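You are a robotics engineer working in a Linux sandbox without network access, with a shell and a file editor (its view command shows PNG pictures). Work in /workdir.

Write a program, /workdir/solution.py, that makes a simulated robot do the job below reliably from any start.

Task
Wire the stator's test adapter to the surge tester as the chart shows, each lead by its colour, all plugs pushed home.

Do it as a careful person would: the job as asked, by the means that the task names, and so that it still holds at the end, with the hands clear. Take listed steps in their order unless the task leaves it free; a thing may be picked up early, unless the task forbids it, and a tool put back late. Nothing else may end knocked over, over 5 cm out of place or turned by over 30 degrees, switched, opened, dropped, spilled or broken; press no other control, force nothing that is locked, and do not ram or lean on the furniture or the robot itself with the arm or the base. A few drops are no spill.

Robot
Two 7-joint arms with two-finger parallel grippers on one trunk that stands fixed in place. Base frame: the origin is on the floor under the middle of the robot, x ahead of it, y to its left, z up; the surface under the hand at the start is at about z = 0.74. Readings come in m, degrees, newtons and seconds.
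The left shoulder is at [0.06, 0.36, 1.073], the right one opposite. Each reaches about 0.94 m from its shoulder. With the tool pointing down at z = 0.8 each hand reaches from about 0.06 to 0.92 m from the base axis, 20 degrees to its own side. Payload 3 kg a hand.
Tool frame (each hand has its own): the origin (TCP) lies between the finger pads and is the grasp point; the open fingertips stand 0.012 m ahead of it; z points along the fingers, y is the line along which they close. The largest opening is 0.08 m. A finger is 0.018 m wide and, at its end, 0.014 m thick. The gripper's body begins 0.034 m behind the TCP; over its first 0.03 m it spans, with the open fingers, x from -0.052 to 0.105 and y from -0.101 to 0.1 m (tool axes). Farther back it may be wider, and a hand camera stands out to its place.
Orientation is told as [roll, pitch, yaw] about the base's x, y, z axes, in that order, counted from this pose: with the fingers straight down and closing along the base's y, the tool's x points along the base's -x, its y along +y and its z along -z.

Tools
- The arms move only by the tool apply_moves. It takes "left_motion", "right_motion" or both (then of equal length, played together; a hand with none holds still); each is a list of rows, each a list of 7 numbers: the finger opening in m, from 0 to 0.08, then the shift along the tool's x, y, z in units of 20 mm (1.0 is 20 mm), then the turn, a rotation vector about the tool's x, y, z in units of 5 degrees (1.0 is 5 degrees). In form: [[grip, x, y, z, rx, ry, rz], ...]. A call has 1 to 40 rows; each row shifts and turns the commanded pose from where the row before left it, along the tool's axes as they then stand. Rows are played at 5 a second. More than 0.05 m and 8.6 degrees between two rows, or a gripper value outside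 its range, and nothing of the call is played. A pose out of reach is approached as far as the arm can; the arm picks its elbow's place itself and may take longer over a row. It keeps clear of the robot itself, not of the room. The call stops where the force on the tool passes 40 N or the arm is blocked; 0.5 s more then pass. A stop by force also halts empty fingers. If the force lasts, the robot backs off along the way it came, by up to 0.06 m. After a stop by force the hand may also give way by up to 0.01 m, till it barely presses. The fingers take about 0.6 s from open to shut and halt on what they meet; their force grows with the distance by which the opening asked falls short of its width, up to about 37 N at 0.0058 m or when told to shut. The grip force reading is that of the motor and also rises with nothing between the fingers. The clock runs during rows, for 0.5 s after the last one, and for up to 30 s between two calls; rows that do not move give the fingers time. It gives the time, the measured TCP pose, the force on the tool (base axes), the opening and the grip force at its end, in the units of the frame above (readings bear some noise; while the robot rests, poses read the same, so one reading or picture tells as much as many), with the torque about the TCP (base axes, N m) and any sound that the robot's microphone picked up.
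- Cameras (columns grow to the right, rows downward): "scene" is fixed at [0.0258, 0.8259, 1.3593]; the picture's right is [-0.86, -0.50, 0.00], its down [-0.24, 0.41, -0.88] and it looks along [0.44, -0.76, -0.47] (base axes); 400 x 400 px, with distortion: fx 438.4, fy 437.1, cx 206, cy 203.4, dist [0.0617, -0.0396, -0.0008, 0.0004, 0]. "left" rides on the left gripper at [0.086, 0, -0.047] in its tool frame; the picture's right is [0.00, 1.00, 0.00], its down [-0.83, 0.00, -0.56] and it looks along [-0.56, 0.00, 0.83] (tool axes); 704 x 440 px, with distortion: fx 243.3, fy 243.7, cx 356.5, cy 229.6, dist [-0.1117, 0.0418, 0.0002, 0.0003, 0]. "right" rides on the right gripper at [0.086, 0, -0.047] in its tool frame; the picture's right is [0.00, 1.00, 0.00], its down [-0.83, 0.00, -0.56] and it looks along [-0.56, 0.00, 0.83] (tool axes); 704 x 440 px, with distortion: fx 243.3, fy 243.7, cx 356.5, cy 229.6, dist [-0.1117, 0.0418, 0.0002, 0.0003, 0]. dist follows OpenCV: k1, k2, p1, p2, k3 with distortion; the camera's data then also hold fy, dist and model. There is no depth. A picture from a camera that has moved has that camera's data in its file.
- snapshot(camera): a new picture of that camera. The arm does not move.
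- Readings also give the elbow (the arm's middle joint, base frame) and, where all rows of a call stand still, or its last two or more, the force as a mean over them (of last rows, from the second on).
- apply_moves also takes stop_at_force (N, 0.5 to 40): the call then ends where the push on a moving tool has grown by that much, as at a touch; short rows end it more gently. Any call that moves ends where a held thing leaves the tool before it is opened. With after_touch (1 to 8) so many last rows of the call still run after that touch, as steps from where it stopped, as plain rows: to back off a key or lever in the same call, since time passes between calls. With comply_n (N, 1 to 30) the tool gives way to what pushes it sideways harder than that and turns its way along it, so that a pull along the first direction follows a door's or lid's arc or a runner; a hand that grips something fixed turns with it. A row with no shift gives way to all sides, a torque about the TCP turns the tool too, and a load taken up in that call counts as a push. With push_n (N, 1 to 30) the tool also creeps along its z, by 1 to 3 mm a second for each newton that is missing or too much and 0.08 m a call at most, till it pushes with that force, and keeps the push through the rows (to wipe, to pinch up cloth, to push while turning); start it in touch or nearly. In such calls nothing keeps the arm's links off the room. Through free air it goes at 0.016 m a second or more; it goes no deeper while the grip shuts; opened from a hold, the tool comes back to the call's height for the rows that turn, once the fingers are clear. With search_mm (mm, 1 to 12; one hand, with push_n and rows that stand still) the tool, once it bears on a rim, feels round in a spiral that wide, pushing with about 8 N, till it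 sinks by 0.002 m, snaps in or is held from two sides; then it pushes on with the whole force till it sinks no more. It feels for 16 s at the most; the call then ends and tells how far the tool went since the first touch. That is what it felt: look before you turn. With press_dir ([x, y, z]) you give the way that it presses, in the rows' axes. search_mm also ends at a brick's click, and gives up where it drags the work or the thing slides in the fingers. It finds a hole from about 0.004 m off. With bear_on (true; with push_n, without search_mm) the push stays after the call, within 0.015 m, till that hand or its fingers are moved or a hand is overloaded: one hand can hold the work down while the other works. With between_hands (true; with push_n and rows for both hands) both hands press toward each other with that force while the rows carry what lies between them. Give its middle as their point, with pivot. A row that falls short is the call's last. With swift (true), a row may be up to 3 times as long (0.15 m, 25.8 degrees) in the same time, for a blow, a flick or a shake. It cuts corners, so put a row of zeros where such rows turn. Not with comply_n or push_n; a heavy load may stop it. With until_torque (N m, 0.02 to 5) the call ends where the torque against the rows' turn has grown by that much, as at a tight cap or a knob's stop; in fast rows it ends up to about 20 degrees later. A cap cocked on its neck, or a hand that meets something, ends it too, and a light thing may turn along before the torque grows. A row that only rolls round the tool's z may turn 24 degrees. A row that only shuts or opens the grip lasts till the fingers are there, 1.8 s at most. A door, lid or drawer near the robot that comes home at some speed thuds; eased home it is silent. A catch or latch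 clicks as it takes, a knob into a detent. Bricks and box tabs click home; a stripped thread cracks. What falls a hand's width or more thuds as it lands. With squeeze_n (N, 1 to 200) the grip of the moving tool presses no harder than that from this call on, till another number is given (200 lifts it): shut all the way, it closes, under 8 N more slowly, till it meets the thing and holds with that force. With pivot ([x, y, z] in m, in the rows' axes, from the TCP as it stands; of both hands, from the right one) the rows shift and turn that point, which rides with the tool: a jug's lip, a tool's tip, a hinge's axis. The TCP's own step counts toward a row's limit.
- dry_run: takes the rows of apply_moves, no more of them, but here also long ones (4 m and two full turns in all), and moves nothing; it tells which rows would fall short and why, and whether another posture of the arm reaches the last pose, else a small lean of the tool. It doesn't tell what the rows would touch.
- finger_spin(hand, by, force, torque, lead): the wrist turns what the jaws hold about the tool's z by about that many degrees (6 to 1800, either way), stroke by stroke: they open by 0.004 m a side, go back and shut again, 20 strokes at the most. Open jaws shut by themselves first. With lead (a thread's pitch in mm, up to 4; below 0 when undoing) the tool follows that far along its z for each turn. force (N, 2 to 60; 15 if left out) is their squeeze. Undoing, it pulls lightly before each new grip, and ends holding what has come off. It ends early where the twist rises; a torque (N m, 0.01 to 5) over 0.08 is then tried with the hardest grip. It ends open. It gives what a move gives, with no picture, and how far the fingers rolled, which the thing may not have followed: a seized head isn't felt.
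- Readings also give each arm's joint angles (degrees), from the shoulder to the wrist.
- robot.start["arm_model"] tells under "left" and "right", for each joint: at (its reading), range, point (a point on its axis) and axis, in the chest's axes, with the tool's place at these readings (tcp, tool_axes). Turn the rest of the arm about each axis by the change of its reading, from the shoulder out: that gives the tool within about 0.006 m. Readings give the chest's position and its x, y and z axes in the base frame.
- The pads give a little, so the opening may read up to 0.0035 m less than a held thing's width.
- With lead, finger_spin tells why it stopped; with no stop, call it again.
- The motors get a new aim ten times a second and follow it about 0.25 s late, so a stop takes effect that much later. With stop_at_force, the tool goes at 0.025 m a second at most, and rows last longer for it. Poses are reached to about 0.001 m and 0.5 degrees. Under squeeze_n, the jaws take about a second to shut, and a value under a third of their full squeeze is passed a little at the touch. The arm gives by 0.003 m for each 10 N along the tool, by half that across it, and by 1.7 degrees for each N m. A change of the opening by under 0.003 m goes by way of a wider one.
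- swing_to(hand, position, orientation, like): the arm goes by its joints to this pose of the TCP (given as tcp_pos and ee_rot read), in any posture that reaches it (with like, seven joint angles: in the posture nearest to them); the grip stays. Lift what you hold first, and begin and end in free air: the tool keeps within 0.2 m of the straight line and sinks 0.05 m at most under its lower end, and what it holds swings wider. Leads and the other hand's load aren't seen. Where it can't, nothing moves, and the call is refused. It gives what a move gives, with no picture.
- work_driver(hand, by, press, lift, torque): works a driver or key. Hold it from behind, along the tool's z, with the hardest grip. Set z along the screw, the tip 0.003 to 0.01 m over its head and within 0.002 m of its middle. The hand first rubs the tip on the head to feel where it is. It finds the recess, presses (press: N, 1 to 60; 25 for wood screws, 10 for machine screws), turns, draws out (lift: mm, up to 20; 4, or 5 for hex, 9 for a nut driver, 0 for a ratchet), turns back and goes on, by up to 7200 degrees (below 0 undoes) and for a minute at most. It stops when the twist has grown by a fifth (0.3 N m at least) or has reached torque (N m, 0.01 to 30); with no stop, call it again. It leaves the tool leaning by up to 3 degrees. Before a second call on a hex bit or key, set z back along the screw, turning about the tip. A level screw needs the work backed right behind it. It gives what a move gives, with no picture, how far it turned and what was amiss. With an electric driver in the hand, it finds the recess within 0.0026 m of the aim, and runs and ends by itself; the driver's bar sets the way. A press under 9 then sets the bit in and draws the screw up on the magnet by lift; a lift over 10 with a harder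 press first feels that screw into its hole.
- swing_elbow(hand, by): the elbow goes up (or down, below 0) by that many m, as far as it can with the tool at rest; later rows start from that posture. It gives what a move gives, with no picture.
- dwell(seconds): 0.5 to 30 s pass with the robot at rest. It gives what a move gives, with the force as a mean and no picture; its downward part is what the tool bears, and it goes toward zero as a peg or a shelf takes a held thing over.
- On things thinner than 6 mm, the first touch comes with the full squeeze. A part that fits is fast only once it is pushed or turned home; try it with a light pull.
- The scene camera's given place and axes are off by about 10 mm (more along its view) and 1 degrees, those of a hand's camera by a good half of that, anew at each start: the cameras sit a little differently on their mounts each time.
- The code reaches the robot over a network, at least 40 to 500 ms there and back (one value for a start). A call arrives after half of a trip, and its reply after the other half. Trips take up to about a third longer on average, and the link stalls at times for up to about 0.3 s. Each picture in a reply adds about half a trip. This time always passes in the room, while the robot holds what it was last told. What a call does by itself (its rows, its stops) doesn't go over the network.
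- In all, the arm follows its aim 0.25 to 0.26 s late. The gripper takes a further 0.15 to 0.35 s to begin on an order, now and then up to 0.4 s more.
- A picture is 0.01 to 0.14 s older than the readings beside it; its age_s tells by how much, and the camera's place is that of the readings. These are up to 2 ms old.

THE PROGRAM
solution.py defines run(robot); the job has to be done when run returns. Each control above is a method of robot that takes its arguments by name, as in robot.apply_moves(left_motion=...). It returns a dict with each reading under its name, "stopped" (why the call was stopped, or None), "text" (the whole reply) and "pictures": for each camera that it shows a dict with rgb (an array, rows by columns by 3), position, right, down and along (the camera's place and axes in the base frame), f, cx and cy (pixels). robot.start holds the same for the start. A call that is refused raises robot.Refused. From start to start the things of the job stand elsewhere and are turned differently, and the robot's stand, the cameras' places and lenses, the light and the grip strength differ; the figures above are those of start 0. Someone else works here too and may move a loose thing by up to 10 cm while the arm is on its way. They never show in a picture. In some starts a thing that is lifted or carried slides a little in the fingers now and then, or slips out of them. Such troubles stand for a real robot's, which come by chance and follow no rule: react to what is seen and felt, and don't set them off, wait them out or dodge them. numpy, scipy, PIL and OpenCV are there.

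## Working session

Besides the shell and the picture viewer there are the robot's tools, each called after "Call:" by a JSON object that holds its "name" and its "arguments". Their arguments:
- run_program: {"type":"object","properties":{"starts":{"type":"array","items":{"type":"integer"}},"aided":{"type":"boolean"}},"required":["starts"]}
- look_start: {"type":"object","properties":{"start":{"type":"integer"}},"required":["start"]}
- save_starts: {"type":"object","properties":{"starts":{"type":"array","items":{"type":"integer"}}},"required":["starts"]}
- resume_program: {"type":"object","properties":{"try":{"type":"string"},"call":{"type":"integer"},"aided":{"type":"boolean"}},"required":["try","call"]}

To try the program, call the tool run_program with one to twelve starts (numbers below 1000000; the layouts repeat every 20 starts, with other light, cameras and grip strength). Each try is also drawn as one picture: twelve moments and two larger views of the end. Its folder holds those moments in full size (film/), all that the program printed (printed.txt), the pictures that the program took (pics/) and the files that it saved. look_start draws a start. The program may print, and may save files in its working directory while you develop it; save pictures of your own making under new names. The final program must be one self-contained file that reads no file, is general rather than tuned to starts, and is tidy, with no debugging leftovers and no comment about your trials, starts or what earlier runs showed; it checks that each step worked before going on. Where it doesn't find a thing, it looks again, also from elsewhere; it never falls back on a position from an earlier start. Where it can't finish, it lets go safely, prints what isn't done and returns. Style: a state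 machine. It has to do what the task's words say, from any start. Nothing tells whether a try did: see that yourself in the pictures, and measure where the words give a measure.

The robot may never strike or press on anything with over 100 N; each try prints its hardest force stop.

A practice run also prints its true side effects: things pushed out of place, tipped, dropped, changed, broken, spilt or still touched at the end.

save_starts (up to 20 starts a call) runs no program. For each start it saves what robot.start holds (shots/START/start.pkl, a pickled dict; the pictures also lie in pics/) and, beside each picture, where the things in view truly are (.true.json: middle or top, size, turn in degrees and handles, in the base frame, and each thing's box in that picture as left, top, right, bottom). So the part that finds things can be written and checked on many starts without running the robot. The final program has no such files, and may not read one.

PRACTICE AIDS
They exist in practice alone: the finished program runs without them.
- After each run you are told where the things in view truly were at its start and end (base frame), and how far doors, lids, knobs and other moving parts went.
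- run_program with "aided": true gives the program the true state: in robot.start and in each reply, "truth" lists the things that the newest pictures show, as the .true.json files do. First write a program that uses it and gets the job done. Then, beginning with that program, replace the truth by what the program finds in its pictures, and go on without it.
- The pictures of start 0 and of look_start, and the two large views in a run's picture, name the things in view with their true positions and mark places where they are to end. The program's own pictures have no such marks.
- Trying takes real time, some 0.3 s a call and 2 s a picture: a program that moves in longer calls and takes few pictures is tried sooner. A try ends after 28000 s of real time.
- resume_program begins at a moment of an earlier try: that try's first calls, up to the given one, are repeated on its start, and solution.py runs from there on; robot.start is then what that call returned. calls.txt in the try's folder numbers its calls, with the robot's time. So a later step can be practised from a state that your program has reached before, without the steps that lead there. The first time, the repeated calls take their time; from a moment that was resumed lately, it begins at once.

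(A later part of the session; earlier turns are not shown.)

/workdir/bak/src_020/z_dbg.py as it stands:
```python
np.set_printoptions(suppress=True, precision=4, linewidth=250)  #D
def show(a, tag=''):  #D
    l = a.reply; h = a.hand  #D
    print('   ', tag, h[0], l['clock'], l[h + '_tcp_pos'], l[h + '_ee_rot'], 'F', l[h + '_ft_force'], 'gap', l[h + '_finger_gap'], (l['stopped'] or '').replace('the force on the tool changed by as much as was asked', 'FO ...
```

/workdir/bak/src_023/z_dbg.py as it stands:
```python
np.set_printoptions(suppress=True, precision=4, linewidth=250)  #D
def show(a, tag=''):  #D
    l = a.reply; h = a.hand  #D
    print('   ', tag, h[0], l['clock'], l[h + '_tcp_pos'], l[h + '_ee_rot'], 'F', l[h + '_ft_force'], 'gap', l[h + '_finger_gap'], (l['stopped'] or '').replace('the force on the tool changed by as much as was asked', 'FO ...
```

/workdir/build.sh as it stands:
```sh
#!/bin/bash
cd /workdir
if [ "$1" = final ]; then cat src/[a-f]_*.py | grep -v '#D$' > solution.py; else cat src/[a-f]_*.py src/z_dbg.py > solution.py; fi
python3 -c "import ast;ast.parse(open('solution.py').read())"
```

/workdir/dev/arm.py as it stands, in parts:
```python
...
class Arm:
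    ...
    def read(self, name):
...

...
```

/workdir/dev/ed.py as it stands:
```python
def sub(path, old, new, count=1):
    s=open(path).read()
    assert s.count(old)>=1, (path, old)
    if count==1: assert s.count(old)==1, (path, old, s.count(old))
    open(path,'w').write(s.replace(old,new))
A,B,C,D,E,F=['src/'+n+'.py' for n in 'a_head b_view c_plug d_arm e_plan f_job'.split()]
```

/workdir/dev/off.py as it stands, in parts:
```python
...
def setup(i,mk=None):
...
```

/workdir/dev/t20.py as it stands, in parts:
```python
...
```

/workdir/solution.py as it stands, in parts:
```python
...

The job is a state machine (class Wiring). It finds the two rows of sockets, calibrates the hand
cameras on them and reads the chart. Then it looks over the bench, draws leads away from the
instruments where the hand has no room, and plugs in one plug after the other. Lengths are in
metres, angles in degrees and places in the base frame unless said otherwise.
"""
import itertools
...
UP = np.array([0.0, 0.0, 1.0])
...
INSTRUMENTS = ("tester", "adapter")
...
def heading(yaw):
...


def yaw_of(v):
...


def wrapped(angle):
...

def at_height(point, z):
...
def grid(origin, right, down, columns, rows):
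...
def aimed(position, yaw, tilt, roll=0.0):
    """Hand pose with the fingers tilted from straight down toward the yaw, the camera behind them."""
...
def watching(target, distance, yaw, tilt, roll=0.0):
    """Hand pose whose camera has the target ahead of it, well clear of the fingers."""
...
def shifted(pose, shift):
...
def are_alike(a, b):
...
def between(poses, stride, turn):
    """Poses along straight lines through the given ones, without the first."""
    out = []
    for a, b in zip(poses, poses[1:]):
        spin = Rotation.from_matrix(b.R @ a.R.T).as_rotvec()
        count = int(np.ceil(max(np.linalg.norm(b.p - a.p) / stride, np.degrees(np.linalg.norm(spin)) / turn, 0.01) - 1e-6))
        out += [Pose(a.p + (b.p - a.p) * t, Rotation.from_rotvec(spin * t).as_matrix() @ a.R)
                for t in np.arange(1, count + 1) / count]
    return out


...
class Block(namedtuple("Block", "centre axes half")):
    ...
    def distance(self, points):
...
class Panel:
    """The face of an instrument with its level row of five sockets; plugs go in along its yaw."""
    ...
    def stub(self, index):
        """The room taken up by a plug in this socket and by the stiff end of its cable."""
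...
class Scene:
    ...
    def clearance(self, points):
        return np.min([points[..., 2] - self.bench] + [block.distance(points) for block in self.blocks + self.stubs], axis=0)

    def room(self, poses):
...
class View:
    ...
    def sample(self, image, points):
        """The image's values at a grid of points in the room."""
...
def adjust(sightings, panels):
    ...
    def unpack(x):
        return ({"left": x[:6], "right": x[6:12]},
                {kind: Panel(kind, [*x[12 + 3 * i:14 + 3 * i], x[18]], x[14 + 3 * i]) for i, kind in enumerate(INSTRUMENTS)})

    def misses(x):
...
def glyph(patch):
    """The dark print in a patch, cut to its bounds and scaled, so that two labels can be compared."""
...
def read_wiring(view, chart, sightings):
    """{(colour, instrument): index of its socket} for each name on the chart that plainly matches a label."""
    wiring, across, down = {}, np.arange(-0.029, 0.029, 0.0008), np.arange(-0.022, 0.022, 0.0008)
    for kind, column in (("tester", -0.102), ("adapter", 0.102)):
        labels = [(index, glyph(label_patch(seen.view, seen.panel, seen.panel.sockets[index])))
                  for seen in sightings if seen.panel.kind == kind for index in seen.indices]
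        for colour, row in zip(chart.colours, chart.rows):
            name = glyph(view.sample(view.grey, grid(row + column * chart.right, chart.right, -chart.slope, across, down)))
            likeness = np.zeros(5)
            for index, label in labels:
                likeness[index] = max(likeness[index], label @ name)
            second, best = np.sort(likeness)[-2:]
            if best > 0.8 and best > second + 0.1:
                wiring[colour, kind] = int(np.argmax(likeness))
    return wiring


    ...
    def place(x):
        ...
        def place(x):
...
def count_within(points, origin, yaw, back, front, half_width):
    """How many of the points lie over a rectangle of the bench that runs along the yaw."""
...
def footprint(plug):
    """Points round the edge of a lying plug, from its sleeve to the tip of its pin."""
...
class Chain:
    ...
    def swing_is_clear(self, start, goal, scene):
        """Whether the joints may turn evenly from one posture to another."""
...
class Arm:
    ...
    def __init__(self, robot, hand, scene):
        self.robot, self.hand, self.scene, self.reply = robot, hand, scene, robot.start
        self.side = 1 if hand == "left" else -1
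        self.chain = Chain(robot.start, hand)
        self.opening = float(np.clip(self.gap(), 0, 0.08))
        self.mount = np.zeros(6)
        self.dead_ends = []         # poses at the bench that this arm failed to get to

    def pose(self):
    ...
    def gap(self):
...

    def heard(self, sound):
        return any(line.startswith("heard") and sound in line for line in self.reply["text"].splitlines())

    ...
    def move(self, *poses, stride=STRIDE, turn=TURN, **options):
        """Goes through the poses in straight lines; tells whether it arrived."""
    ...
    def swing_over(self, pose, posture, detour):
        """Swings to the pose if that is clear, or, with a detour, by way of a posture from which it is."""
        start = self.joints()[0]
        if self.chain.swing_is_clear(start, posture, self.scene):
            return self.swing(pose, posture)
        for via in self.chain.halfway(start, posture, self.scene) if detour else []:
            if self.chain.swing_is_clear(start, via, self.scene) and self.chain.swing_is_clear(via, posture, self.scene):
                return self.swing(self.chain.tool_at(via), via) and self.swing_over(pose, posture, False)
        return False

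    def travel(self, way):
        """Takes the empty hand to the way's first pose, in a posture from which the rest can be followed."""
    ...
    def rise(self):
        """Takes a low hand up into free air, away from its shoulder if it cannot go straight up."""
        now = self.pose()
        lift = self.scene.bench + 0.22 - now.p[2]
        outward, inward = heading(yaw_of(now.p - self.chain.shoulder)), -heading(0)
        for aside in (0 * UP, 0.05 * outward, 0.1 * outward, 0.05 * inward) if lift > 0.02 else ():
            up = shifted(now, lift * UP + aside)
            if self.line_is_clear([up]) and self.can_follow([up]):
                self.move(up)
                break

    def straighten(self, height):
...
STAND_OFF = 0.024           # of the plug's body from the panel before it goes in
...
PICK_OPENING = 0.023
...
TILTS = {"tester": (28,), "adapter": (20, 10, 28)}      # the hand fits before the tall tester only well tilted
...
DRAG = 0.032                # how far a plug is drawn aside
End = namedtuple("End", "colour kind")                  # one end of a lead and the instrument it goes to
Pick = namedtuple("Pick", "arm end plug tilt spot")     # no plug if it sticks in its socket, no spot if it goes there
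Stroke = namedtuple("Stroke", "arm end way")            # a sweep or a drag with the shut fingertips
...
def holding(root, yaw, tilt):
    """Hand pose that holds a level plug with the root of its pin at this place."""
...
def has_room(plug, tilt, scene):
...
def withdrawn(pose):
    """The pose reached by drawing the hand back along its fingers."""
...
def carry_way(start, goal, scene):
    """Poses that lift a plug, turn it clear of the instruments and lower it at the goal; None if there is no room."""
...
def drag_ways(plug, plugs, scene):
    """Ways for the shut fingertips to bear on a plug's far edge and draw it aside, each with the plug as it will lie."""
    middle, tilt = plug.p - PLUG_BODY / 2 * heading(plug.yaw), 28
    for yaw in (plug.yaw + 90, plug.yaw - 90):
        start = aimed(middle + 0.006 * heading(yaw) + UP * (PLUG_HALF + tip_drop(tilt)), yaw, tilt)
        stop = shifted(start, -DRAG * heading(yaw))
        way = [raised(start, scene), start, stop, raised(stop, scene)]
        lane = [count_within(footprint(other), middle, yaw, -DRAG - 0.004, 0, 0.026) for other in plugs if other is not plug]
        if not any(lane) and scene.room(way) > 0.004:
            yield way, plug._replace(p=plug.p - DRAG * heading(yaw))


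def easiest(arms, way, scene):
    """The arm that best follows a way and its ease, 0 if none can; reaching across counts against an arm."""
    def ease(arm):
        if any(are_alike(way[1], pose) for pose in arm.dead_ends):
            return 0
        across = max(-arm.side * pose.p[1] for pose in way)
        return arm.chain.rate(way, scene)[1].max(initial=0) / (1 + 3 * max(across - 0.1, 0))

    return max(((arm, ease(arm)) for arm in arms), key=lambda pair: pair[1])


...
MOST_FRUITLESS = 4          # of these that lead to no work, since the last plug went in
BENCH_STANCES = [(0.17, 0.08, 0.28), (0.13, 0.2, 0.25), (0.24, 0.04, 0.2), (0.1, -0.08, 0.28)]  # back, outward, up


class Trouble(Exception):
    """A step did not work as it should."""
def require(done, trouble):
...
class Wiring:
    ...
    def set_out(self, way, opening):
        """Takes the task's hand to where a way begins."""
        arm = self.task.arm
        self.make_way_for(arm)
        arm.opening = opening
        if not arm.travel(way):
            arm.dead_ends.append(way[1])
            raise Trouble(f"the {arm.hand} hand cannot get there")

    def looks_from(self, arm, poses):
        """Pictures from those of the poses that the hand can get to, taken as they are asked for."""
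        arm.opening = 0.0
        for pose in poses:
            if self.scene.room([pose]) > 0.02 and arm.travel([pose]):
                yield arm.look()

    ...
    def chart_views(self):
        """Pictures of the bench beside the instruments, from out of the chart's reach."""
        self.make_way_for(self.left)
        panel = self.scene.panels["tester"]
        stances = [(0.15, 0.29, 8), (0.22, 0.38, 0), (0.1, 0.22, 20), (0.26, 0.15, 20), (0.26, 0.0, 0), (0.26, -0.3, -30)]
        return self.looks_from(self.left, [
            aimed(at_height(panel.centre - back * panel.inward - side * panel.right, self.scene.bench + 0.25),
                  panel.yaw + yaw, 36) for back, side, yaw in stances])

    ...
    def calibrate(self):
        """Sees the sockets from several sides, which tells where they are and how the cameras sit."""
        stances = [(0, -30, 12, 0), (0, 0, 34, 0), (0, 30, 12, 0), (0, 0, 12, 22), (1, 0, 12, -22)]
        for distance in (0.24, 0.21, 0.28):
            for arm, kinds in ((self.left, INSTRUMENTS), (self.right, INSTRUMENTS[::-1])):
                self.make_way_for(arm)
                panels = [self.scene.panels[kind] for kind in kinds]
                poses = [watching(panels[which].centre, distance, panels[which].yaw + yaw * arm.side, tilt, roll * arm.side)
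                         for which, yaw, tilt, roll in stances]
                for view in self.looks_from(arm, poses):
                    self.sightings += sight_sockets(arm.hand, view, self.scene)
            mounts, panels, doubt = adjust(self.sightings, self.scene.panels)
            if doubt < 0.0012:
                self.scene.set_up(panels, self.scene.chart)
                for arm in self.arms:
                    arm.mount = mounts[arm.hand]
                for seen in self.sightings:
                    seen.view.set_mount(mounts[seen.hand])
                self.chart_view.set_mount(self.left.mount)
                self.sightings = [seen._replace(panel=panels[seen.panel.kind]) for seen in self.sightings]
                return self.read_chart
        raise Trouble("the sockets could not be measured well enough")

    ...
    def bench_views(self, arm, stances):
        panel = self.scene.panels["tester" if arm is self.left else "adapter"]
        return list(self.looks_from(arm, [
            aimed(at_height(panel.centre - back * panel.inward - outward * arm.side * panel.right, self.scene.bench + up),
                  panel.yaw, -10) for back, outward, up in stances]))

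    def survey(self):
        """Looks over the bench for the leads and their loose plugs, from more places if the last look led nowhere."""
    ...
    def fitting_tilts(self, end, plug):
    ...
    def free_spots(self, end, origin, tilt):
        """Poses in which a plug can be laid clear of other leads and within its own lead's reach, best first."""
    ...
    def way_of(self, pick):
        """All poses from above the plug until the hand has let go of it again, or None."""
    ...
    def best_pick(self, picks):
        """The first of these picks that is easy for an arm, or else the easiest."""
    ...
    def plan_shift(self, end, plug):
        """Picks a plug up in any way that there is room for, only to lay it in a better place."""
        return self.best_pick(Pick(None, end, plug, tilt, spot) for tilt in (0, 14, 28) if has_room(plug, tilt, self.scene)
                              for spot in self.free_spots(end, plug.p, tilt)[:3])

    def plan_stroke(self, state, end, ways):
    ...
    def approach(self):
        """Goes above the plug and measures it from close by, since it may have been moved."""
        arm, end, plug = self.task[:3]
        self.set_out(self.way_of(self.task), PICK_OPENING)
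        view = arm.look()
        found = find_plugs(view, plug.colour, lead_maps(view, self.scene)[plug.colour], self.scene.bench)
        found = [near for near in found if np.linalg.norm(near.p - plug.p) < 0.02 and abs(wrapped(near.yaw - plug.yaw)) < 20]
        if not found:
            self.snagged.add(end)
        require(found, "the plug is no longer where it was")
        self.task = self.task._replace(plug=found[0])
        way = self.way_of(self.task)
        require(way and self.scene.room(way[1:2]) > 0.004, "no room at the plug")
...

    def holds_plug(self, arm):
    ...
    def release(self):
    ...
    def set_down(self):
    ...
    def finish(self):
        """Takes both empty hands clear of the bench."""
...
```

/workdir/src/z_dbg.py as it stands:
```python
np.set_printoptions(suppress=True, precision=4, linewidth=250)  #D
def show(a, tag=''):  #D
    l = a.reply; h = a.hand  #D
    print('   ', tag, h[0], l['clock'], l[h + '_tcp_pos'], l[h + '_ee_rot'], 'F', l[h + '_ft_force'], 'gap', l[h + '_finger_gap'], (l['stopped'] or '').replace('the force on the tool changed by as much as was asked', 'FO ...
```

```bash
cd /workdir && python3 - <<'EOF'
exec(open('dev/ed.py').read())
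sub(A,'''        count = int(np.ceil(max(np.linalg.norm(b.p - a.p) / stride, np.degrees(np.linalg.norm(spin)) / turn, 0.01) - 1e-6))
''','''        steps = max(np.linalg.norm(b.p - a.p) / stride, np.degrees(np.linalg.norm(spin)) / turn)
        count = max(int(np.ceil(steps - 1e-6)), 1)
''')
sub(A,'''        return np.min([points[..., 2] - self.bench] + [block.distance(points) for block in self.blocks + self.stubs], axis=0)
''','''        distances = [block.distance(points) for block in self.blocks + self.stubs]
        return np.min([points[..., 2] - self.bench, *distances], axis=0)
''')
sub(B,'''        return ({"left": x[:6], "right": x[6:12]},
                {kind: Panel(kind, [*x[12 + 3 * i:14 + 3 * i], x[18]], x[14 + 3 * i]) for i, kind in enumerate(INSTRUMENTS)})
''','''        places = zip(INSTRUMENTS, x[12:18].reshape(2, 3))
        return ({"left": x[:6], "right": x[6:12]},
                {kind: Panel(kind, at_height(place, x[18]), place[2]) for kind, place in places})
''')
sub(B,'''            name = glyph(view.sample(view.grey, grid(row + column * chart.right, chart.right, -chart.slope, across, down)))
''','''            field = grid(row + column * chart.right, chart.right, -chart.slope, across, down)
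            name = glyph(view.sample(view.grey, field))
''')
sub(D,'''            if self.chain.swing_is_clear(start, via, self.scene) and self.chain.swing_is_clear(via, posture, self.scene):
''','''            if all(self.chain.swing_is_clear(*leg, self.scene) for leg in ((start, via), (via, posture))):
''')
sub(E,'''    """Ways for the shut fingertips to bear on a plug's far edge and draw it aside, each with the plug as it will lie."""''',
'''    """Ways for the shut fingertips to bear on a plug's far edge and draw it aside, with the plug as it will lie."""''')
sub(E,'''        lane = [count_within(footprint(other), middle, yaw, -DRAG - 0.004, 0, 0.026) for other in plugs if other is not plug]
        if not any(lane) and''','''        barred = any(count_within(footprint(other), middle, yaw, -DRAG - 0.004, 0, 0.026)
                     for other in plugs if other is not plug)
        if not barred and''')
sub(F,'''        stances = [(0.15, 0.29, 8), (0.22, 0.38, 0), (0.1, 0.22, 20), (0.26, 0.15, 20), (0.26, 0.0, 0), (0.26, -0.3, -30)]
''','')
sub(F,'''panel.yaw + yaw, 36) for back, side, yaw in stances])''','''panel.yaw + yaw, 36) for back, side, yaw in CHART_STANCES])''')
sub(F,'''        stances = [(0, -30, 12, 0), (0, 0, 34, 0), (0, 30, 12, 0), (0, 0, 12, 22), (1, 0, 12, -22)]
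''','')
sub(F,'''                poses = [watching(panels[which].centre, distance, panels[which].yaw + yaw * arm.side, tilt, roll * arm.side)
                         for which, yaw, tilt, roll in stances]
''','''                poses = [watching(panels[i].centre, distance, panels[i].yaw + yaw * arm.side, tilt, roll * arm.side)
                         for i, yaw, tilt, roll in SOCKET_STANCES]
''')
sub(F,'''BENCH_STANCES = [(0.17, 0.08, 0.28), (0.13, 0.2, 0.25), (0.24, 0.04, 0.2), (0.1, -0.08, 0.28)]  # back, outward, up
''','''
# Where a hand goes to look: at the sockets (near or far instrument, yaw, tilt, roll), for the chart
# (back from the tester, to its left, yaw) and over the bench (back from an instrument, outward, up).
SOCKET_STANCES = [(0, -30, 12, 0), (0, 0, 34, 0), (0, 30, 12, 0), (0, 0, 12, 22), (1, 0, 12, -22)]
CHART_STANCES = [(0.15, 0.29, 8), (0.22, 0.38, 0), (0.1, 0.22, 20), (0.26, 0.15, 20), (0.26, 0, 0), (0.26, -0.3, -30)]
BENCH_STANCES = [(0.17, 0.08, 0.28), (0.13, 0.2, 0.25), (0.24, 0.04, 0.2), (0.1, -0.08, 0.28)]
''')
sub(F,'''        return list(self.looks_from(arm, [
            aimed(at_height(panel.centre - back * panel.inward - outward * arm.side * panel.right, self.scene.bench + up),
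                  panel.yaw, -10) for back, outward, up in stances]))
''','''        foot = at_height(panel.centre, self.scene.bench)
        return list(self.looks_from(arm, [
            aimed(foot + panel.axes @ [-back, -outward * arm.side, up], panel.yaw, -10)
            for back, outward, up in stances]))
''')
sub(F,'''        return self.best_pick(Pick(None, end, plug, tilt, spot) for tilt in (0, 14, 28) if has_room(plug, tilt, self.scene)
                              for spot in self.free_spots(end, plug.p, tilt)[:3])
''','''        tilts = [tilt for tilt in (0, 14, 28) if has_room(plug, tilt, self.scene)]
        return self.best_pick(Pick(None, end, plug, tilt, spot)
                              for tilt in tilts for spot in self.free_spots(end, plug.p, tilt)[:3])
''')
sub(F,'''        found = [near for near in found if np.linalg.norm(near.p - plug.p) < 0.02 and abs(wrapped(near.yaw - plug.yaw)) < 20]
''','''        found = [near for near in found
                 if np.linalg.norm(near.p - plug.p) < 0.02 and abs(wrapped(near.yaw - plug.yaw)) < 20]
''')
sub(D,'''        outward, inward = heading(yaw_of(now.p - self.chain.shoulder)), -heading(0)
        for aside in (0 * UP, 0.05 * outward, 0.1 * outward, 0.05 * inward) if lift > 0.02 else ():
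''','''        if lift < 0.02:
            return
        outward = heading(yaw_of(now.p - self.chain.shoulder))
        for aside in (0 * outward, 0.05 * outward, 0.1 * outward, -0.05 * heading(0)):
''')
sub(D,'''                self.move(up)
                break
''','''                self.move(up)
                return
''')
sub(D,'''away from its shoulder if it cannot go straight up.''','''slantwise if it cannot go straight up.''')
sub(A,'''The job is a state machine (class Wiring). It finds the two rows of sockets, calibrates the hand
cameras on them and reads the chart. Then it looks over the bench, draws leads away from the
instruments where the hand has no room, and plugs in one plug after the other. Lengths are in
metres, angles in degrees and places in the base frame unless said otherwise.
''','''The job is a state machine (class Wiring):

    find_instruments -> find_chart -> calibrate -> read_chart -> survey -> choose, and from there
        approach -> grasp -> carry -> insert -> release     to plug one end in,
        grip_again -> release                               to push home a plug that stands out,
        sweep, drag or approach ... set_down -> come_away   to get a plug to where the hand has room,
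    each followed by a new survey, until inspect finds all eight plugs home -> finish.
    A step that fails leads by recover -> set_down -> come_away to a new survey.

Lengths are in metres, angles in degrees and places in the base frame unless said otherwise.
''')
EOF
./build.sh final && awk 'length>120{print FILENAME":"FNR": "length}' solution.py; python3 - <<'EOF'
import ast,re,collections
s=open('/workdir/solution.py').read();t=ast.parse(s)
names=set()
for n in ast.walk(t):
    if isinstance(n,(ast.FunctionDef,ast.ClassDef)): names.add(n.name)
for n in t.body:
    if isinstance(n,ast.Assign):
        for x in ast.walk(n.targets[0]):
            if isinstance(x,ast.Name): names.add(x.id)
print('unused:',[n for n in names if len(re.findall(r'\b'+n+r'\b',s))<2])
for f in ast.walk(t):
    if isinstance(f,ast.FunctionDef):
        st={x.id for x in ast.walk(f) if isinstance(x,ast.Name) and isinstance(x.ctx,ast.Store)}|{a.arg for a in f.args.args}
        ld={x.id for x in ast.walk(f) if isinstance(x,ast.Name) and isinstance(x.ctx,ast.Load)}
        u=st-ld-{'_','self'}
        if u: print(f.name,u)
EOF
sed -n '/^# -* the job/,$p' solution.py | sed -n '215,560p'
```

```text
unused: ['run']
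drag {'end'}
        return self.survey if self.undone() else self.finish

    # ---- deciding

    def loose_ends(self):
        """Each end that is not plugged in, with the loose plug that is to serve it."""
        pairs = []
        for colour in LEAD_COLOURS:
            ends = [End(colour, kind) for kind in INSTRUMENTS if End(colour, kind) not in self.plugged]
            plugs = [plug for plug in self.plugs if plug.colour == colour]
            count = min(len(ends), len(plugs))
            matchings = [list(zip(some_ends, some_plugs)) for some_ends in itertools.combinations(ends, count)
                         for some_plugs in itertools.permutations(plugs, count)]
            pairs += min(matchings, key=lambda matching: sum(
                np.sum((self.seat(end, 0).p - plug.p) ** 2) + plug.doubt for end, plug in matching))
        return pairs

    def urgency(self, pair):
        """Inner leads go first and the longest span last, so that cables do not come to lie over loose plugs."""
        end, plug = pair
        panel, sockets = self.scene.panels[end.kind], self.sockets_of(end.colour)
        begun = any(other.colour == end.colour for other in self.plugged)
        depth = 0 if begun else np.median((panel.centre - self.cables[end.colour]) @ panel.inward)
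        outward = abs((plug.p - sockets.mean(axis=0)) @ panel.right)
        return (depth + 2 * np.linalg.norm(sockets[0] - sockets[1]) + 0.3 * outward
                + 0.004 * min(crowding(plug, self.cables), 60) + 0.15 * self.setbacks[end])

    def fitting_tilts(self, end, plug):
        return [tilt for tilt in TILTS[end.kind] if has_room(plug, tilt, self.scene)]

    def free_spots(self, end, origin, tilt):
        """Poses in which a plug can be laid clear of other leads and within its own lead's reach, best first."""
        panel, sockets = self.scene.panels[end.kind], self.sockets_of(end.colour)
        own, far = sockets if end.kind == INSTRUMENTS[0] else sockets[::-1]
        outward = unit(own - far)
        reach = max(np.linalg.norm(own - far) + 0.06, np.linalg.norm(origin - far))
        spots = [Plug(end.colour, at_height(own - back * panel.inward + side * outward, self.scene.bench + PLUG_HALF),
                      yaw_of(outward + ahead * panel.inward), 0)
                 for back in np.arange(0.13, 0.24, 0.03) for side in np.arange(-0.12, 0.2, 0.03) for ahead in (0.2, 1)]
        taken = np.vstack([other_cables(spots[0], self.cables), *(
            footprint(plug) for plug in self.plugs if np.linalg.norm(plug.p - origin) > 0.03)])
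        spots = sorted((spot for spot in spots if np.linalg.norm(spot.p - far) < reach), key=lambda spot: (
            0.003 * count_within(taken, spot.p, spot.yaw, -0.06, 0.025, 0.04) + np.linalg.norm(spot.p - origin)))
        return [holding(spot.p, spot.yaw, tilt) for spot in spots[:40]
                if self.fitting_tilts(end, spot) and has_room(spot, tilt, self.scene)]

    def way_of(self, pick):
        """All poses from above the plug until the hand has let go of it again, or None."""
        grasp, seat = holding(pick.plug.p, pick.plug.yaw, pick.tilt), self.seat(pick.end, pick.tilt)
        before_socket = shifted(seat, -STAND_OFF * self.scene.panels[pick.end.kind].inward)
        carry = carry_way(grasp, pick.spot or before_socket, self.scene)
        return carry and [raised(grasp, self.scene), grasp, *carry, *([] if pick.spot else [seat, withdrawn(seat)])]

    def best_pick(self, picks):
        """The first of these picks that is easy for an arm, or else the easiest."""
        best, plan = 0, None
        for pick in picks:
            way = self.way_of(pick)
            arm, ease = easiest(self.arms, way, self.scene) if way else (None, 0)
            if ease > best + 5:
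                best, plan = ease, (self.approach, pick._replace(arm=arm))
            if ease > 25:
                break
        return plan

    def plan_pick(self, end, plug):
        return self.best_pick(Pick(None, end, plug, tilt, None) for tilt in self.fitting_tilts(end, plug))

    def plan_shift(self, end, plug):
        """Picks a plug up in any way that there is room for, only to lay it in a better place."""
        tilts = [tilt for tilt in (0, 14, 28) if has_room(plug, tilt, self.scene)]
        return self.best_pick(Pick(None, end, plug, tilt, spot)
                              for tilt in tilts for spot in self.free_spots(end, plug.p, tilt)[:3])

    def plan_stroke(self, state, end, ways):
        for way in ways:
            arm, ease = easiest(self.arms, way, self.scene)
            if ease:
                return state, Stroke(arm, end, way)
        return None

    def plan_sweep(self, end, plug):
        return self.plan_stroke(self.sweep, end, sweep_ways(plug, self.cables, self.scene))

    def plan_drag(self, end, plug):
        """Draws a plug, or one that lies beside it, to where both will be freest."""
        options = []
        for mover in [plug, *blockers(plug, self.plugs)]:
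            for way, moved in drag_ways(mover, self.plugs, self.scene):
                plugs = [moved if other is mover else other for other in self.plugs]
                wanted = moved if mover is plug else plug
                options.append((400 * len(blockers(wanted, plugs)) + 100 * len(blockers(moved, plugs))
                                + 300 * (not self.fitting_tilts(end, moved)) + crowding(moved, self.cables), way))
        return self.plan_stroke(self.drag, end, [way for _, way in sorted(options, key=lambda option: option[0])])

    def plan_room(self, end, plug):
        """Gets a plug out of a place where it cannot be picked; a lead is best hooked where it runs across."""
        hookable = abs(heading(plug.yaw) @ self.scene.panels[end.kind].inward) < 0.8
        planners = (self.plan_sweep, self.plan_shift) if hookable else (self.plan_shift, self.plan_sweep)
        return next(filter(None, (plan(end, plug) for plan in (*planners, self.plan_drag))), None)

    def plans(self):
        """What could be done next, each as a state and its task or as None, the most fitting first."""
        for end in self.undone():
            if end in self.plugged:
                yield self.grip_again, Pick(self.arms[INSTRUMENTS.index(end.kind)], end, None, TILTS[end.kind][0], None)
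        pairs = sorted(self.loose_ends(), key=self.urgency)
        for end, plug in pairs:
            if not self.fitting_tilts(end, plug):
                yield self.plan_room(end, plug)
        for end, plug in pairs:
            hemmed_in = blockers(plug, self.plugs) or (
                end in self.snagged and (crowding(plug, self.cables) or self.setbacks[end] > 1))
            yield self.plan_drag(end, plug) if hemmed_in else self.plan_pick(end, plug)
        for end, plug in pairs:
            yield self.plan_shift(end, plug) or self.plan_room(end, plug) or self.plan_pick(end, plug)

    def choose(self):
        for state, self.task in filter(None, self.plans()):
            return state
        self.fruitless_rounds += 1
        for arm in self.arms:
            arm.dead_ends.clear()
        return self.inspect if self.fruitless_rounds < MOST_FRUITLESS else self.finish

    # ---- making room

    def begin_stroke(self):
        arm, end, way = self.task
        self.snagged.discard(end)
        self.set_out(way, 0.0)
        require(arm.move(shifted(way[1], 0.017 * UP)), "no way down to the lead")

    def sweep(self):
        """Hooks a lead that lies too near the instruments for the hand, and draws it out."""
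        arm, end, (_, start, stop, _) = self.task
        self.begin_stroke()
        if not arm.move(start, stride=0.002, stop_at_force=3):
            require(arm.pose().p[2] - start.p[2] < 0.006, "something lies under the fingers")
        if not arm.move(stop, stride=0.005, stop_at_force=8):
            self.setbacks[end] += 1
        return self.come_away

    def drag(self):
        """Bears lightly on a plug and draws it aside, so that the fingers get room."""
        arm, end, (_, start, stop, _) = self.task
        self.begin_stroke()
        require(not arm.move(shifted(start, -0.004 * UP), stride=0.0015, stop_at_force=2), "no plug under the fingers")
        now = arm.pose()
        arm.play(arm.still(3) + arm.rows(between([now, shifted(now, stop.p - start.p)], 0.003, 5)),
                 push_n=3, press_dir=(now.R.T @ -UP).tolist())
        return self.come_away

    # ---- plugging in

    def approach(self):
        """Goes above the plug and measures it from close by, since it may have been moved."""
        arm, end, plug = self.task[:3]
        self.set_out(self.way_of(self.task), PICK_OPENING)
        view = arm.look()
        found = find_plugs(view, plug.colour, lead_maps(view, self.scene)[plug.colour], self.scene.bench)
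        found = [near for near in found
                 if np.linalg.norm(near.p - plug.p) < 0.02 and abs(wrapped(near.yaw - plug.yaw)) < 20]
        if not found:
            self.snagged.add(end)
        require(found, "the plug is no longer where it was")
        self.task = self.task._replace(plug=found[0])
        way = self.way_of(self.task)
        require(way and self.scene.room(way[1:2]) > 0.004, "no room at the plug")
        return self.grasp

    def holds_plug(self, arm):
        return arm.opening == 0 and 0.0095 < arm.gap() < 0.0145

    def grasp(self):
        arm, end, plug, tilt, _ = self.task
        grasp = holding(plug.p, plug.yaw, tilt)
        self.snagged.add(end)
        require(arm.move(shifted(grasp, 0.017 * UP)), "no way down to the plug")
        if not arm.move(grasp, stride=0.0015, stop_at_force=3):
            require(arm.pose().p[2] - grasp.p[2] < 0.0055, "something lies under the fingers")
            arm.move(shifted(arm.pose(), 0.001 * UP))
        arm.jaws(0)
        if arm.gap() > 0.0145:
            arm.jaws(PICK_OPENING)
            arm.move(shifted(grasp, 0.0035 * UP))
            arm.jaws(0)
        require(self.holds_plug(arm), "the fingers did not close on the plug alone")
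        self.snagged.discard(end)
        self.grip_high = arm.pose().p[2] - grasp.p[2]
        return self.carry

    def carry(self):
        arm, way = self.task.arm, self.way_of(self.task)
        lift = SPOT_HOVER if self.task.spot else self.grip_high
        arrived = arm.move(*way[2:5], shifted(way[5], lift * UP), stride=0.015, turn=5)
        require(self.holds_plug(arm), "the plug slipped out of the fingers")
        require(arrived, "the plug was held up on its way")
        return self.set_down if self.task.spot else self.insert

    def push_in(self, line):
        """Pushes the held plug in along a line through this pose; how far it stays short of home."""
        arm, end, _, tilt, _ = self.task
        inward, seat = self.scene.panels[end.kind].inward, self.seat(end, tilt)
        require(self.holds_plug(arm), "the plug slipped out of the fingers")
        arm.move(shifted(line, ((seat.p - line.p) @ inward + 0.007) * inward), stride=0.0012, stop_at_force=15)
        require(self.holds_plug(arm), "the plug slipped out of the fingers")
        return 0.0 if arm.heard("snap") else (seat.p - arm.pose().p) @ inward

    def insert(self):
        """Lines the pin up and pushes it in, feeling for the hole if it meets the rim."""
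        arm, end, _, tilt, _ = self.task
        inward, seat = self.scene.panels[end.kind].inward, shifted(self.seat(end, tilt), self.grip_high * UP)
        for out in (0.021, 0.019, 0.018):
            arm.move(shifted(seat, -out * inward))
            if np.linalg.norm(np.cross(arm.pose().p - seat.p, inward)) < 0.0007:
                break
        short = self.push_in(seat)
        if short > 0.008:
            arm.move(shifted(arm.pose(), -0.002 * inward))
            arm.play(arm.still(5), push_n=14, search_mm=8, press_dir=(arm.pose().R.T @ inward).tolist())
            short = 0.0 if arm.heard("snap") else self.push_in(arm.pose())
        require(short < 0.008, "the pin did not find its socket")
        return self.release

    def grip_again(self):
        """Takes hold of a plug that stands out of its socket, now in line with it, and pushes it home."""
        arm, end, _, tilt, _ = self.task
        seat = self.seat(end, tilt)
        grip = shifted(seat, -self.plugged[end] * self.scene.panels[end.kind].inward)
        self.set_out([withdrawn(grip), grip, seat], PICK_OPENING)
        self.grip_high = 0.0
        require(arm.move(shifted(grip, -0.02 * grip.R[:, 2])) and arm.move(grip, stride=0.003, stop_at_force=5),
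                "no way to the plug in its socket")
        arm.jaws(0)
        require(self.holds_plug(arm), "the fingers did not close on the plug in its socket")
        require(self.push_in(arm.pose()) < 0.0025, "the plug does not go home")
        self.pressed.add(end)
        return self.release

    def release(self):
        arm, end = self.task[:2]
        arm.jaws(PICK_OPENING)
        require(arm.move(withdrawn(arm.pose()), stride=0.015), "the hand did not come away from the plug")
        self.examine(arm, end.kind, [end])
        require(end in self.plugged, "the plug did not stay in its socket")
        self.fruitless_rounds = 0
        return self.survey if self.undone() else self.inspect

    # ---- when something goes wrong

    def after_trouble(self, state):
        """The state that follows one that failed."""
        if state == self.finish:
            return None
        if state in (self.survey, self.choose, self.inspect):
            self.fruitless_rounds += 1
            return self.survey if self.fruitless_rounds < MOST_FRUITLESS else self.finish
        if self.task is None:
            self.setbacks[state] += 1
            return state if self.setbacks[state] < 3 else self.finish
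        ladder = [self.recover, self.set_down, self.come_away, self.survey]
        return ladder[ladder.index(state) + 1] if state in ladder else self.recover

    def recover(self):
        """Takes a plug that is still held over a free place, from which it can be picked anew."""
        arm, end = self.task[:2]
        self.setbacks[end] += 1
        if not self.holds_plug(arm):
            return self.come_away
        self.plugged.pop(end, None)
        self.pressed.discard(end)
        seat = self.seat(end, self.task.tilt)
        if np.linalg.norm(arm.pose().p - seat.p) < STAND_OFF:
            arm.move(shifted(arm.pose(), -STAND_OFF * self.scene.panels[end.kind].inward), stride=0.003)
        for goal in self.free_spots(end, (self.task.plug or seat).p, self.task.tilt):
            way = carry_way(arm.pose(), goal, self.scene)
            if way and arm.chain.ease(arm.joints(), [arm.pose(), *way], self.scene)[0] > 0:
                arm.move(*way[:3], shifted(goal, SPOT_HOVER * UP), stride=0.015, turn=5)
                break
        return self.set_down

    def set_down(self):
        arm = self.task.arm
        if self.holds_plug(arm):
            now = arm.pose()
            low = at_height(now.p, self.scene.bench + tip_drop(self.task.tilt) + TIP_LIFT + max(self.grip_high, 0))
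            arm.move(Pose(low, now.R), stride=0.002, stop_at_force=3)
        return self.come_away

    def come_away(self):
        """Lets go of whatever is between the fingers and takes the hand up."""
        arm = self.task.arm
        if arm.opening == 0 and arm.gap() > 0.0015:
            arm.jaws(PICK_OPENING)
        now = arm.pose()
        if now.p[2] < self.scene.bench + CARRY_HEIGHT - 0.01:
            arm.move(max(raised(now, self.scene), withdrawn(now), key=lambda pose: min(self.scene.room([pose]), 0.02)))
        return self.survey

    def finish(self):
        """Takes both empty hands clear of the bench."""
        for arm in sorted(self.arms, key=lambda arm: arm.pose().p[2]):
            if not self.park(arm):
                arm.straighten(0.35)
        return None


def run(robot):
    job = Wiring(robot)
    state = job.find_instruments
    while state:
        try:
            state = state()
        except (Trouble, robot.Refused, ValueError, cv2.error) as trouble:
            print(f"Trouble in {state.__name__}: {trouble}")
            state = job.after_trouble(state)
    for end in job.undone():
        print(f"Not done: the {end.colour} lead is not plugged home at the {end.kind}.")
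    if not job.undone():
        print("All four leads are wired as the chart shows, with all eight plugs home.")
```

```bash
cd /workdir && python3 - <<'EOF'
exec(open('dev/ed.py').read())
sub(E,'"arm end plug tilt spot"','"arm end tilt plug spot"')
sub(D,'''        self.dead_ends = []         # poses at the bench that this arm failed to get to
''','''        self.tried = []             # poses in which this hand has set to work
''')
sub(D,'''    def heard(self, sound):''','''    def holds_plug(self):
        return self.opening == 0 and 0.0095 < self.gap() < 0.0145

    def heard(self, sound):''')
sub(E,'''    """The arm that best follows a way and its ease, 0 if none can; reaching across counts against an arm."""
    def ease(arm):
        if any(are_alike(way[1], pose) for pose in arm.dead_ends):
''','''    """The arm that best follows a way and its ease, 0 if none can.

    Reaching across counts against an arm, and no arm tries the same thing more than twice.
    """
    def ease(arm):
        if sum(are_alike(way[1], pose) for pose in arm.tried) >= 2:
''')
sub(F,'''        arm.opening = opening
        if not arm.travel(way):
            arm.dead_ends.append(way[1])
            raise Trouble(f"the {arm.hand} hand cannot get there")
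''','''        arm.opening = opening
        arm.tried.append(way[1])
        require(arm.travel(way), f"the {arm.hand} hand cannot get there")
''')
sub(F,'arm.dead_ends.clear()','arm.tried.clear()')
sub(F,'''    def holds_plug(self, arm):
        return arm.opening == 0 and 0.0095 < arm.gap() < 0.0145

''','')
sub(F,'''    def looks_from(self, arm, poses):''','''    def check_hold(self):
        require(self.task.arm.holds_plug(), "the plug slipped out of the fingers")

    def looks_from(self, arm, poses):''')
sub(F,'require(self.holds_plug(arm), "the plug slipped out of the fingers")','self.check_hold()',3)
sub(F,'self.holds_plug(arm)','arm.holds_plug()',9)
sub(F,'''        """All poses from above the plug until the hand has let go of it again, or None."""
        grasp, seat = holding(pick.plug.p, pick.plug.yaw, pick.tilt), self.seat(pick.end, pick.tilt)
        before_socket = shifted(seat, -STAND_OFF * self.scene.panels[pick.end.kind].inward)
        carry = carry_way(grasp, pick.spot or before_socket, self.scene)
''','''        """All poses from above the plug until the hand has let go of it again, or None."""
        seat, inward = self.seat(pick.end, pick.tilt), self.scene.panels[pick.end.kind].inward
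        if pick.plug is None:
            grasp = shifted(seat, -self.plugged[pick.end] * inward)
            return [withdrawn(grasp), grasp, seat]
        grasp = holding(pick.plug.p, pick.plug.yaw, pick.tilt)
        carry = carry_way(grasp, pick.spot or shifted(seat, -STAND_OFF * inward), self.scene)
''')
sub(F,'def best_pick(self, picks):','def best_pick(self, state, picks):')
sub(F,'ease, (self.approach, pick._replace(arm=arm))','ease, (state, pick._replace(arm=arm))')
sub(F,'''        return self.best_pick(Pick(None, end, plug, tilt, None) for tilt in self.fitting_tilts(end, plug))
''','''        return self.best_pick(self.approach, [Pick(None, end, tilt, plug, None) for tilt in self.fitting_tilts(end, plug)])

    def plan_press(self, end):
        return self.best_pick(self.grip_again, [Pick(None, end, tilt, None, None) for tilt in TILTS[end.kind]])
''')
sub(F,'''        return self.best_pick(self.approach, [Pick(None, end, tilt, plug, None) for tilt in self.fitting_tilts(end, plug)])
''','''        tilts = self.fitting_tilts(end, plug)
        return self.best_pick(self.approach, [Pick(None, end, tilt, plug, None) for tilt in tilts])
''')
sub(F,'''        return self.best_pick(Pick(None, end, plug, tilt, spot)
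                              for tilt in tilts for spot in self.free_spots(end, plug.p, tilt)[:3])
''','''        return self.best_pick(self.approach, (Pick(None, end, tilt, plug, spot)
                                              for tilt in tilts for spot in self.free_spots(end, plug.p, tilt)[:3]))
''')
sub(F,'''                yield self.grip_again, Pick(self.arms[INSTRUMENTS.index(end.kind)], end, None, TILTS[end.kind][0], None)
''','''                yield self.plan_press(end)
''')
sub(F,'''        arm, end, (_, start, stop, _) = self.task
        print('DRAG', arm.hand, *end, start.p, stop.p)  #D''','''        arm, _, (_, start, stop, _) = self.task
        print('DRAG', arm.hand, *self.task.end, start.p, stop.p)  #D''')
sub(F,'arm, end, plug = self.task[:3]','arm, end, _, plug, _ = self.task')
sub(F,'arm, end, plug, tilt, _ = self.task','arm, end, tilt, plug, _ = self.task')
sub(F,'''        arm, end, _, tilt, _ = self.task
        print('PRESS', arm.hand, *end)  #D
        seat = self.seat(end, tilt)
        grip = shifted(seat, -self.plugged[end] * self.scene.panels[end.kind].inward)
        self.set_out([withdrawn(grip), grip, seat], PICK_OPENING)
''','''        arm, end = self.task[:2]
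        print('PRESS', arm.hand, *end)  #D
        _, grip, _ = way = self.way_of(self.task)
        self.set_out(way, PICK_OPENING)
''')
sub(F,'arm, end, _, tilt, _ = self.task','arm, end, tilt = self.task[:3]',2)
sub(F,'''        arm, end = self.task[:2]
        self.setbacks[end] += 1
''','''        arm, end = self.task[:2]
        self.setbacks[end] += 1
''')
sub(F,'''    def grasp(self):
''','''    def grasp(self):
        """Lowers the fingers astride the plug by touch and shuts them."""
''')
sub(F,'''    def carry(self):
''','''    def carry(self):
        """Takes the plug before its socket, or over the spot where it is to lie."""
''')
sub(F,'''    def release(self):
''','''    def release(self):
        """Lets go and looks whether the plug stays in its socket."""
''')
sub(F,'''    def set_down(self):
''','''    def set_down(self):
        """Lowers a held plug until it touches the bench."""
''')
EOF
./build.sh final && awk 'length>120{print FILENAME":"FNR": "length}' solution.py; grep -n "dead_ends\|self.holds_plug" src/*.py; ./build.sh && cat > dev/t32.py <<'EOF'
exec(open('dev/fake.py').read())
for i in (0,1,2,16):
    J,V=setup(i,Fake)
    J.plugged={e:0.004 for e in J.wiring}
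    J.scene.stubs=[J.scene.panels[e.kind].stub(J.wiring[e]) for e in J.plugged]
    o=[]
    for e in J.wiring:
        st,J.task=J.plan_press(e)
        try: J.set_out(J.way_of(J.task),0.023);r=''
        except Trouble: r='FAIL'
        o.append(f'{e.colour[0]}{e.kind[0]}:{J.task.arm.hand[0]}{J.task.tilt}{r}')
    print(i,*o)
EOF
OMP_NUM_THREADS=1 python3 dev/t32.py | grep -v via; OMP_NUM_THREADS=1 python3 dev/t20.py | head -3 | cut -c1-100
```

```text
0 rt:l28 ra:r20 yt:r28 ya:r20 bt:r28 ba:r20 gt:l28 ga:r20
1 rt:l28 ra:r20 yt:l28 ya:r20 bt:l28 ba:r20 gt:l28 ga:r20
2 rt:l28 ra:r20 yt:r28 ya:r20 bt:r28 ba:r20 gt:l28 ga:r20
16 rt:l28 ra:l20 yt:l28 ya:r20 bt:l28 ba:r20 gt:l28 ga:r20
0 ya:s8 ra:s8 rt:R28h ba:L20h bt:R28h yt:R28h gt:R28h ga:R20h moved False 40 t 3.6
1 rt:s24 ra:s21 ba:R10h yt:s8h bt:s8 ya:s8 ga:R20h gt:L28h moved False 40 t 1.9
2 rt:s8 ya:R20h bt:R28h ba:R20h yt:R28h ra:R20h gt:R28h ga:R20h moved False 40 t 2.4
```

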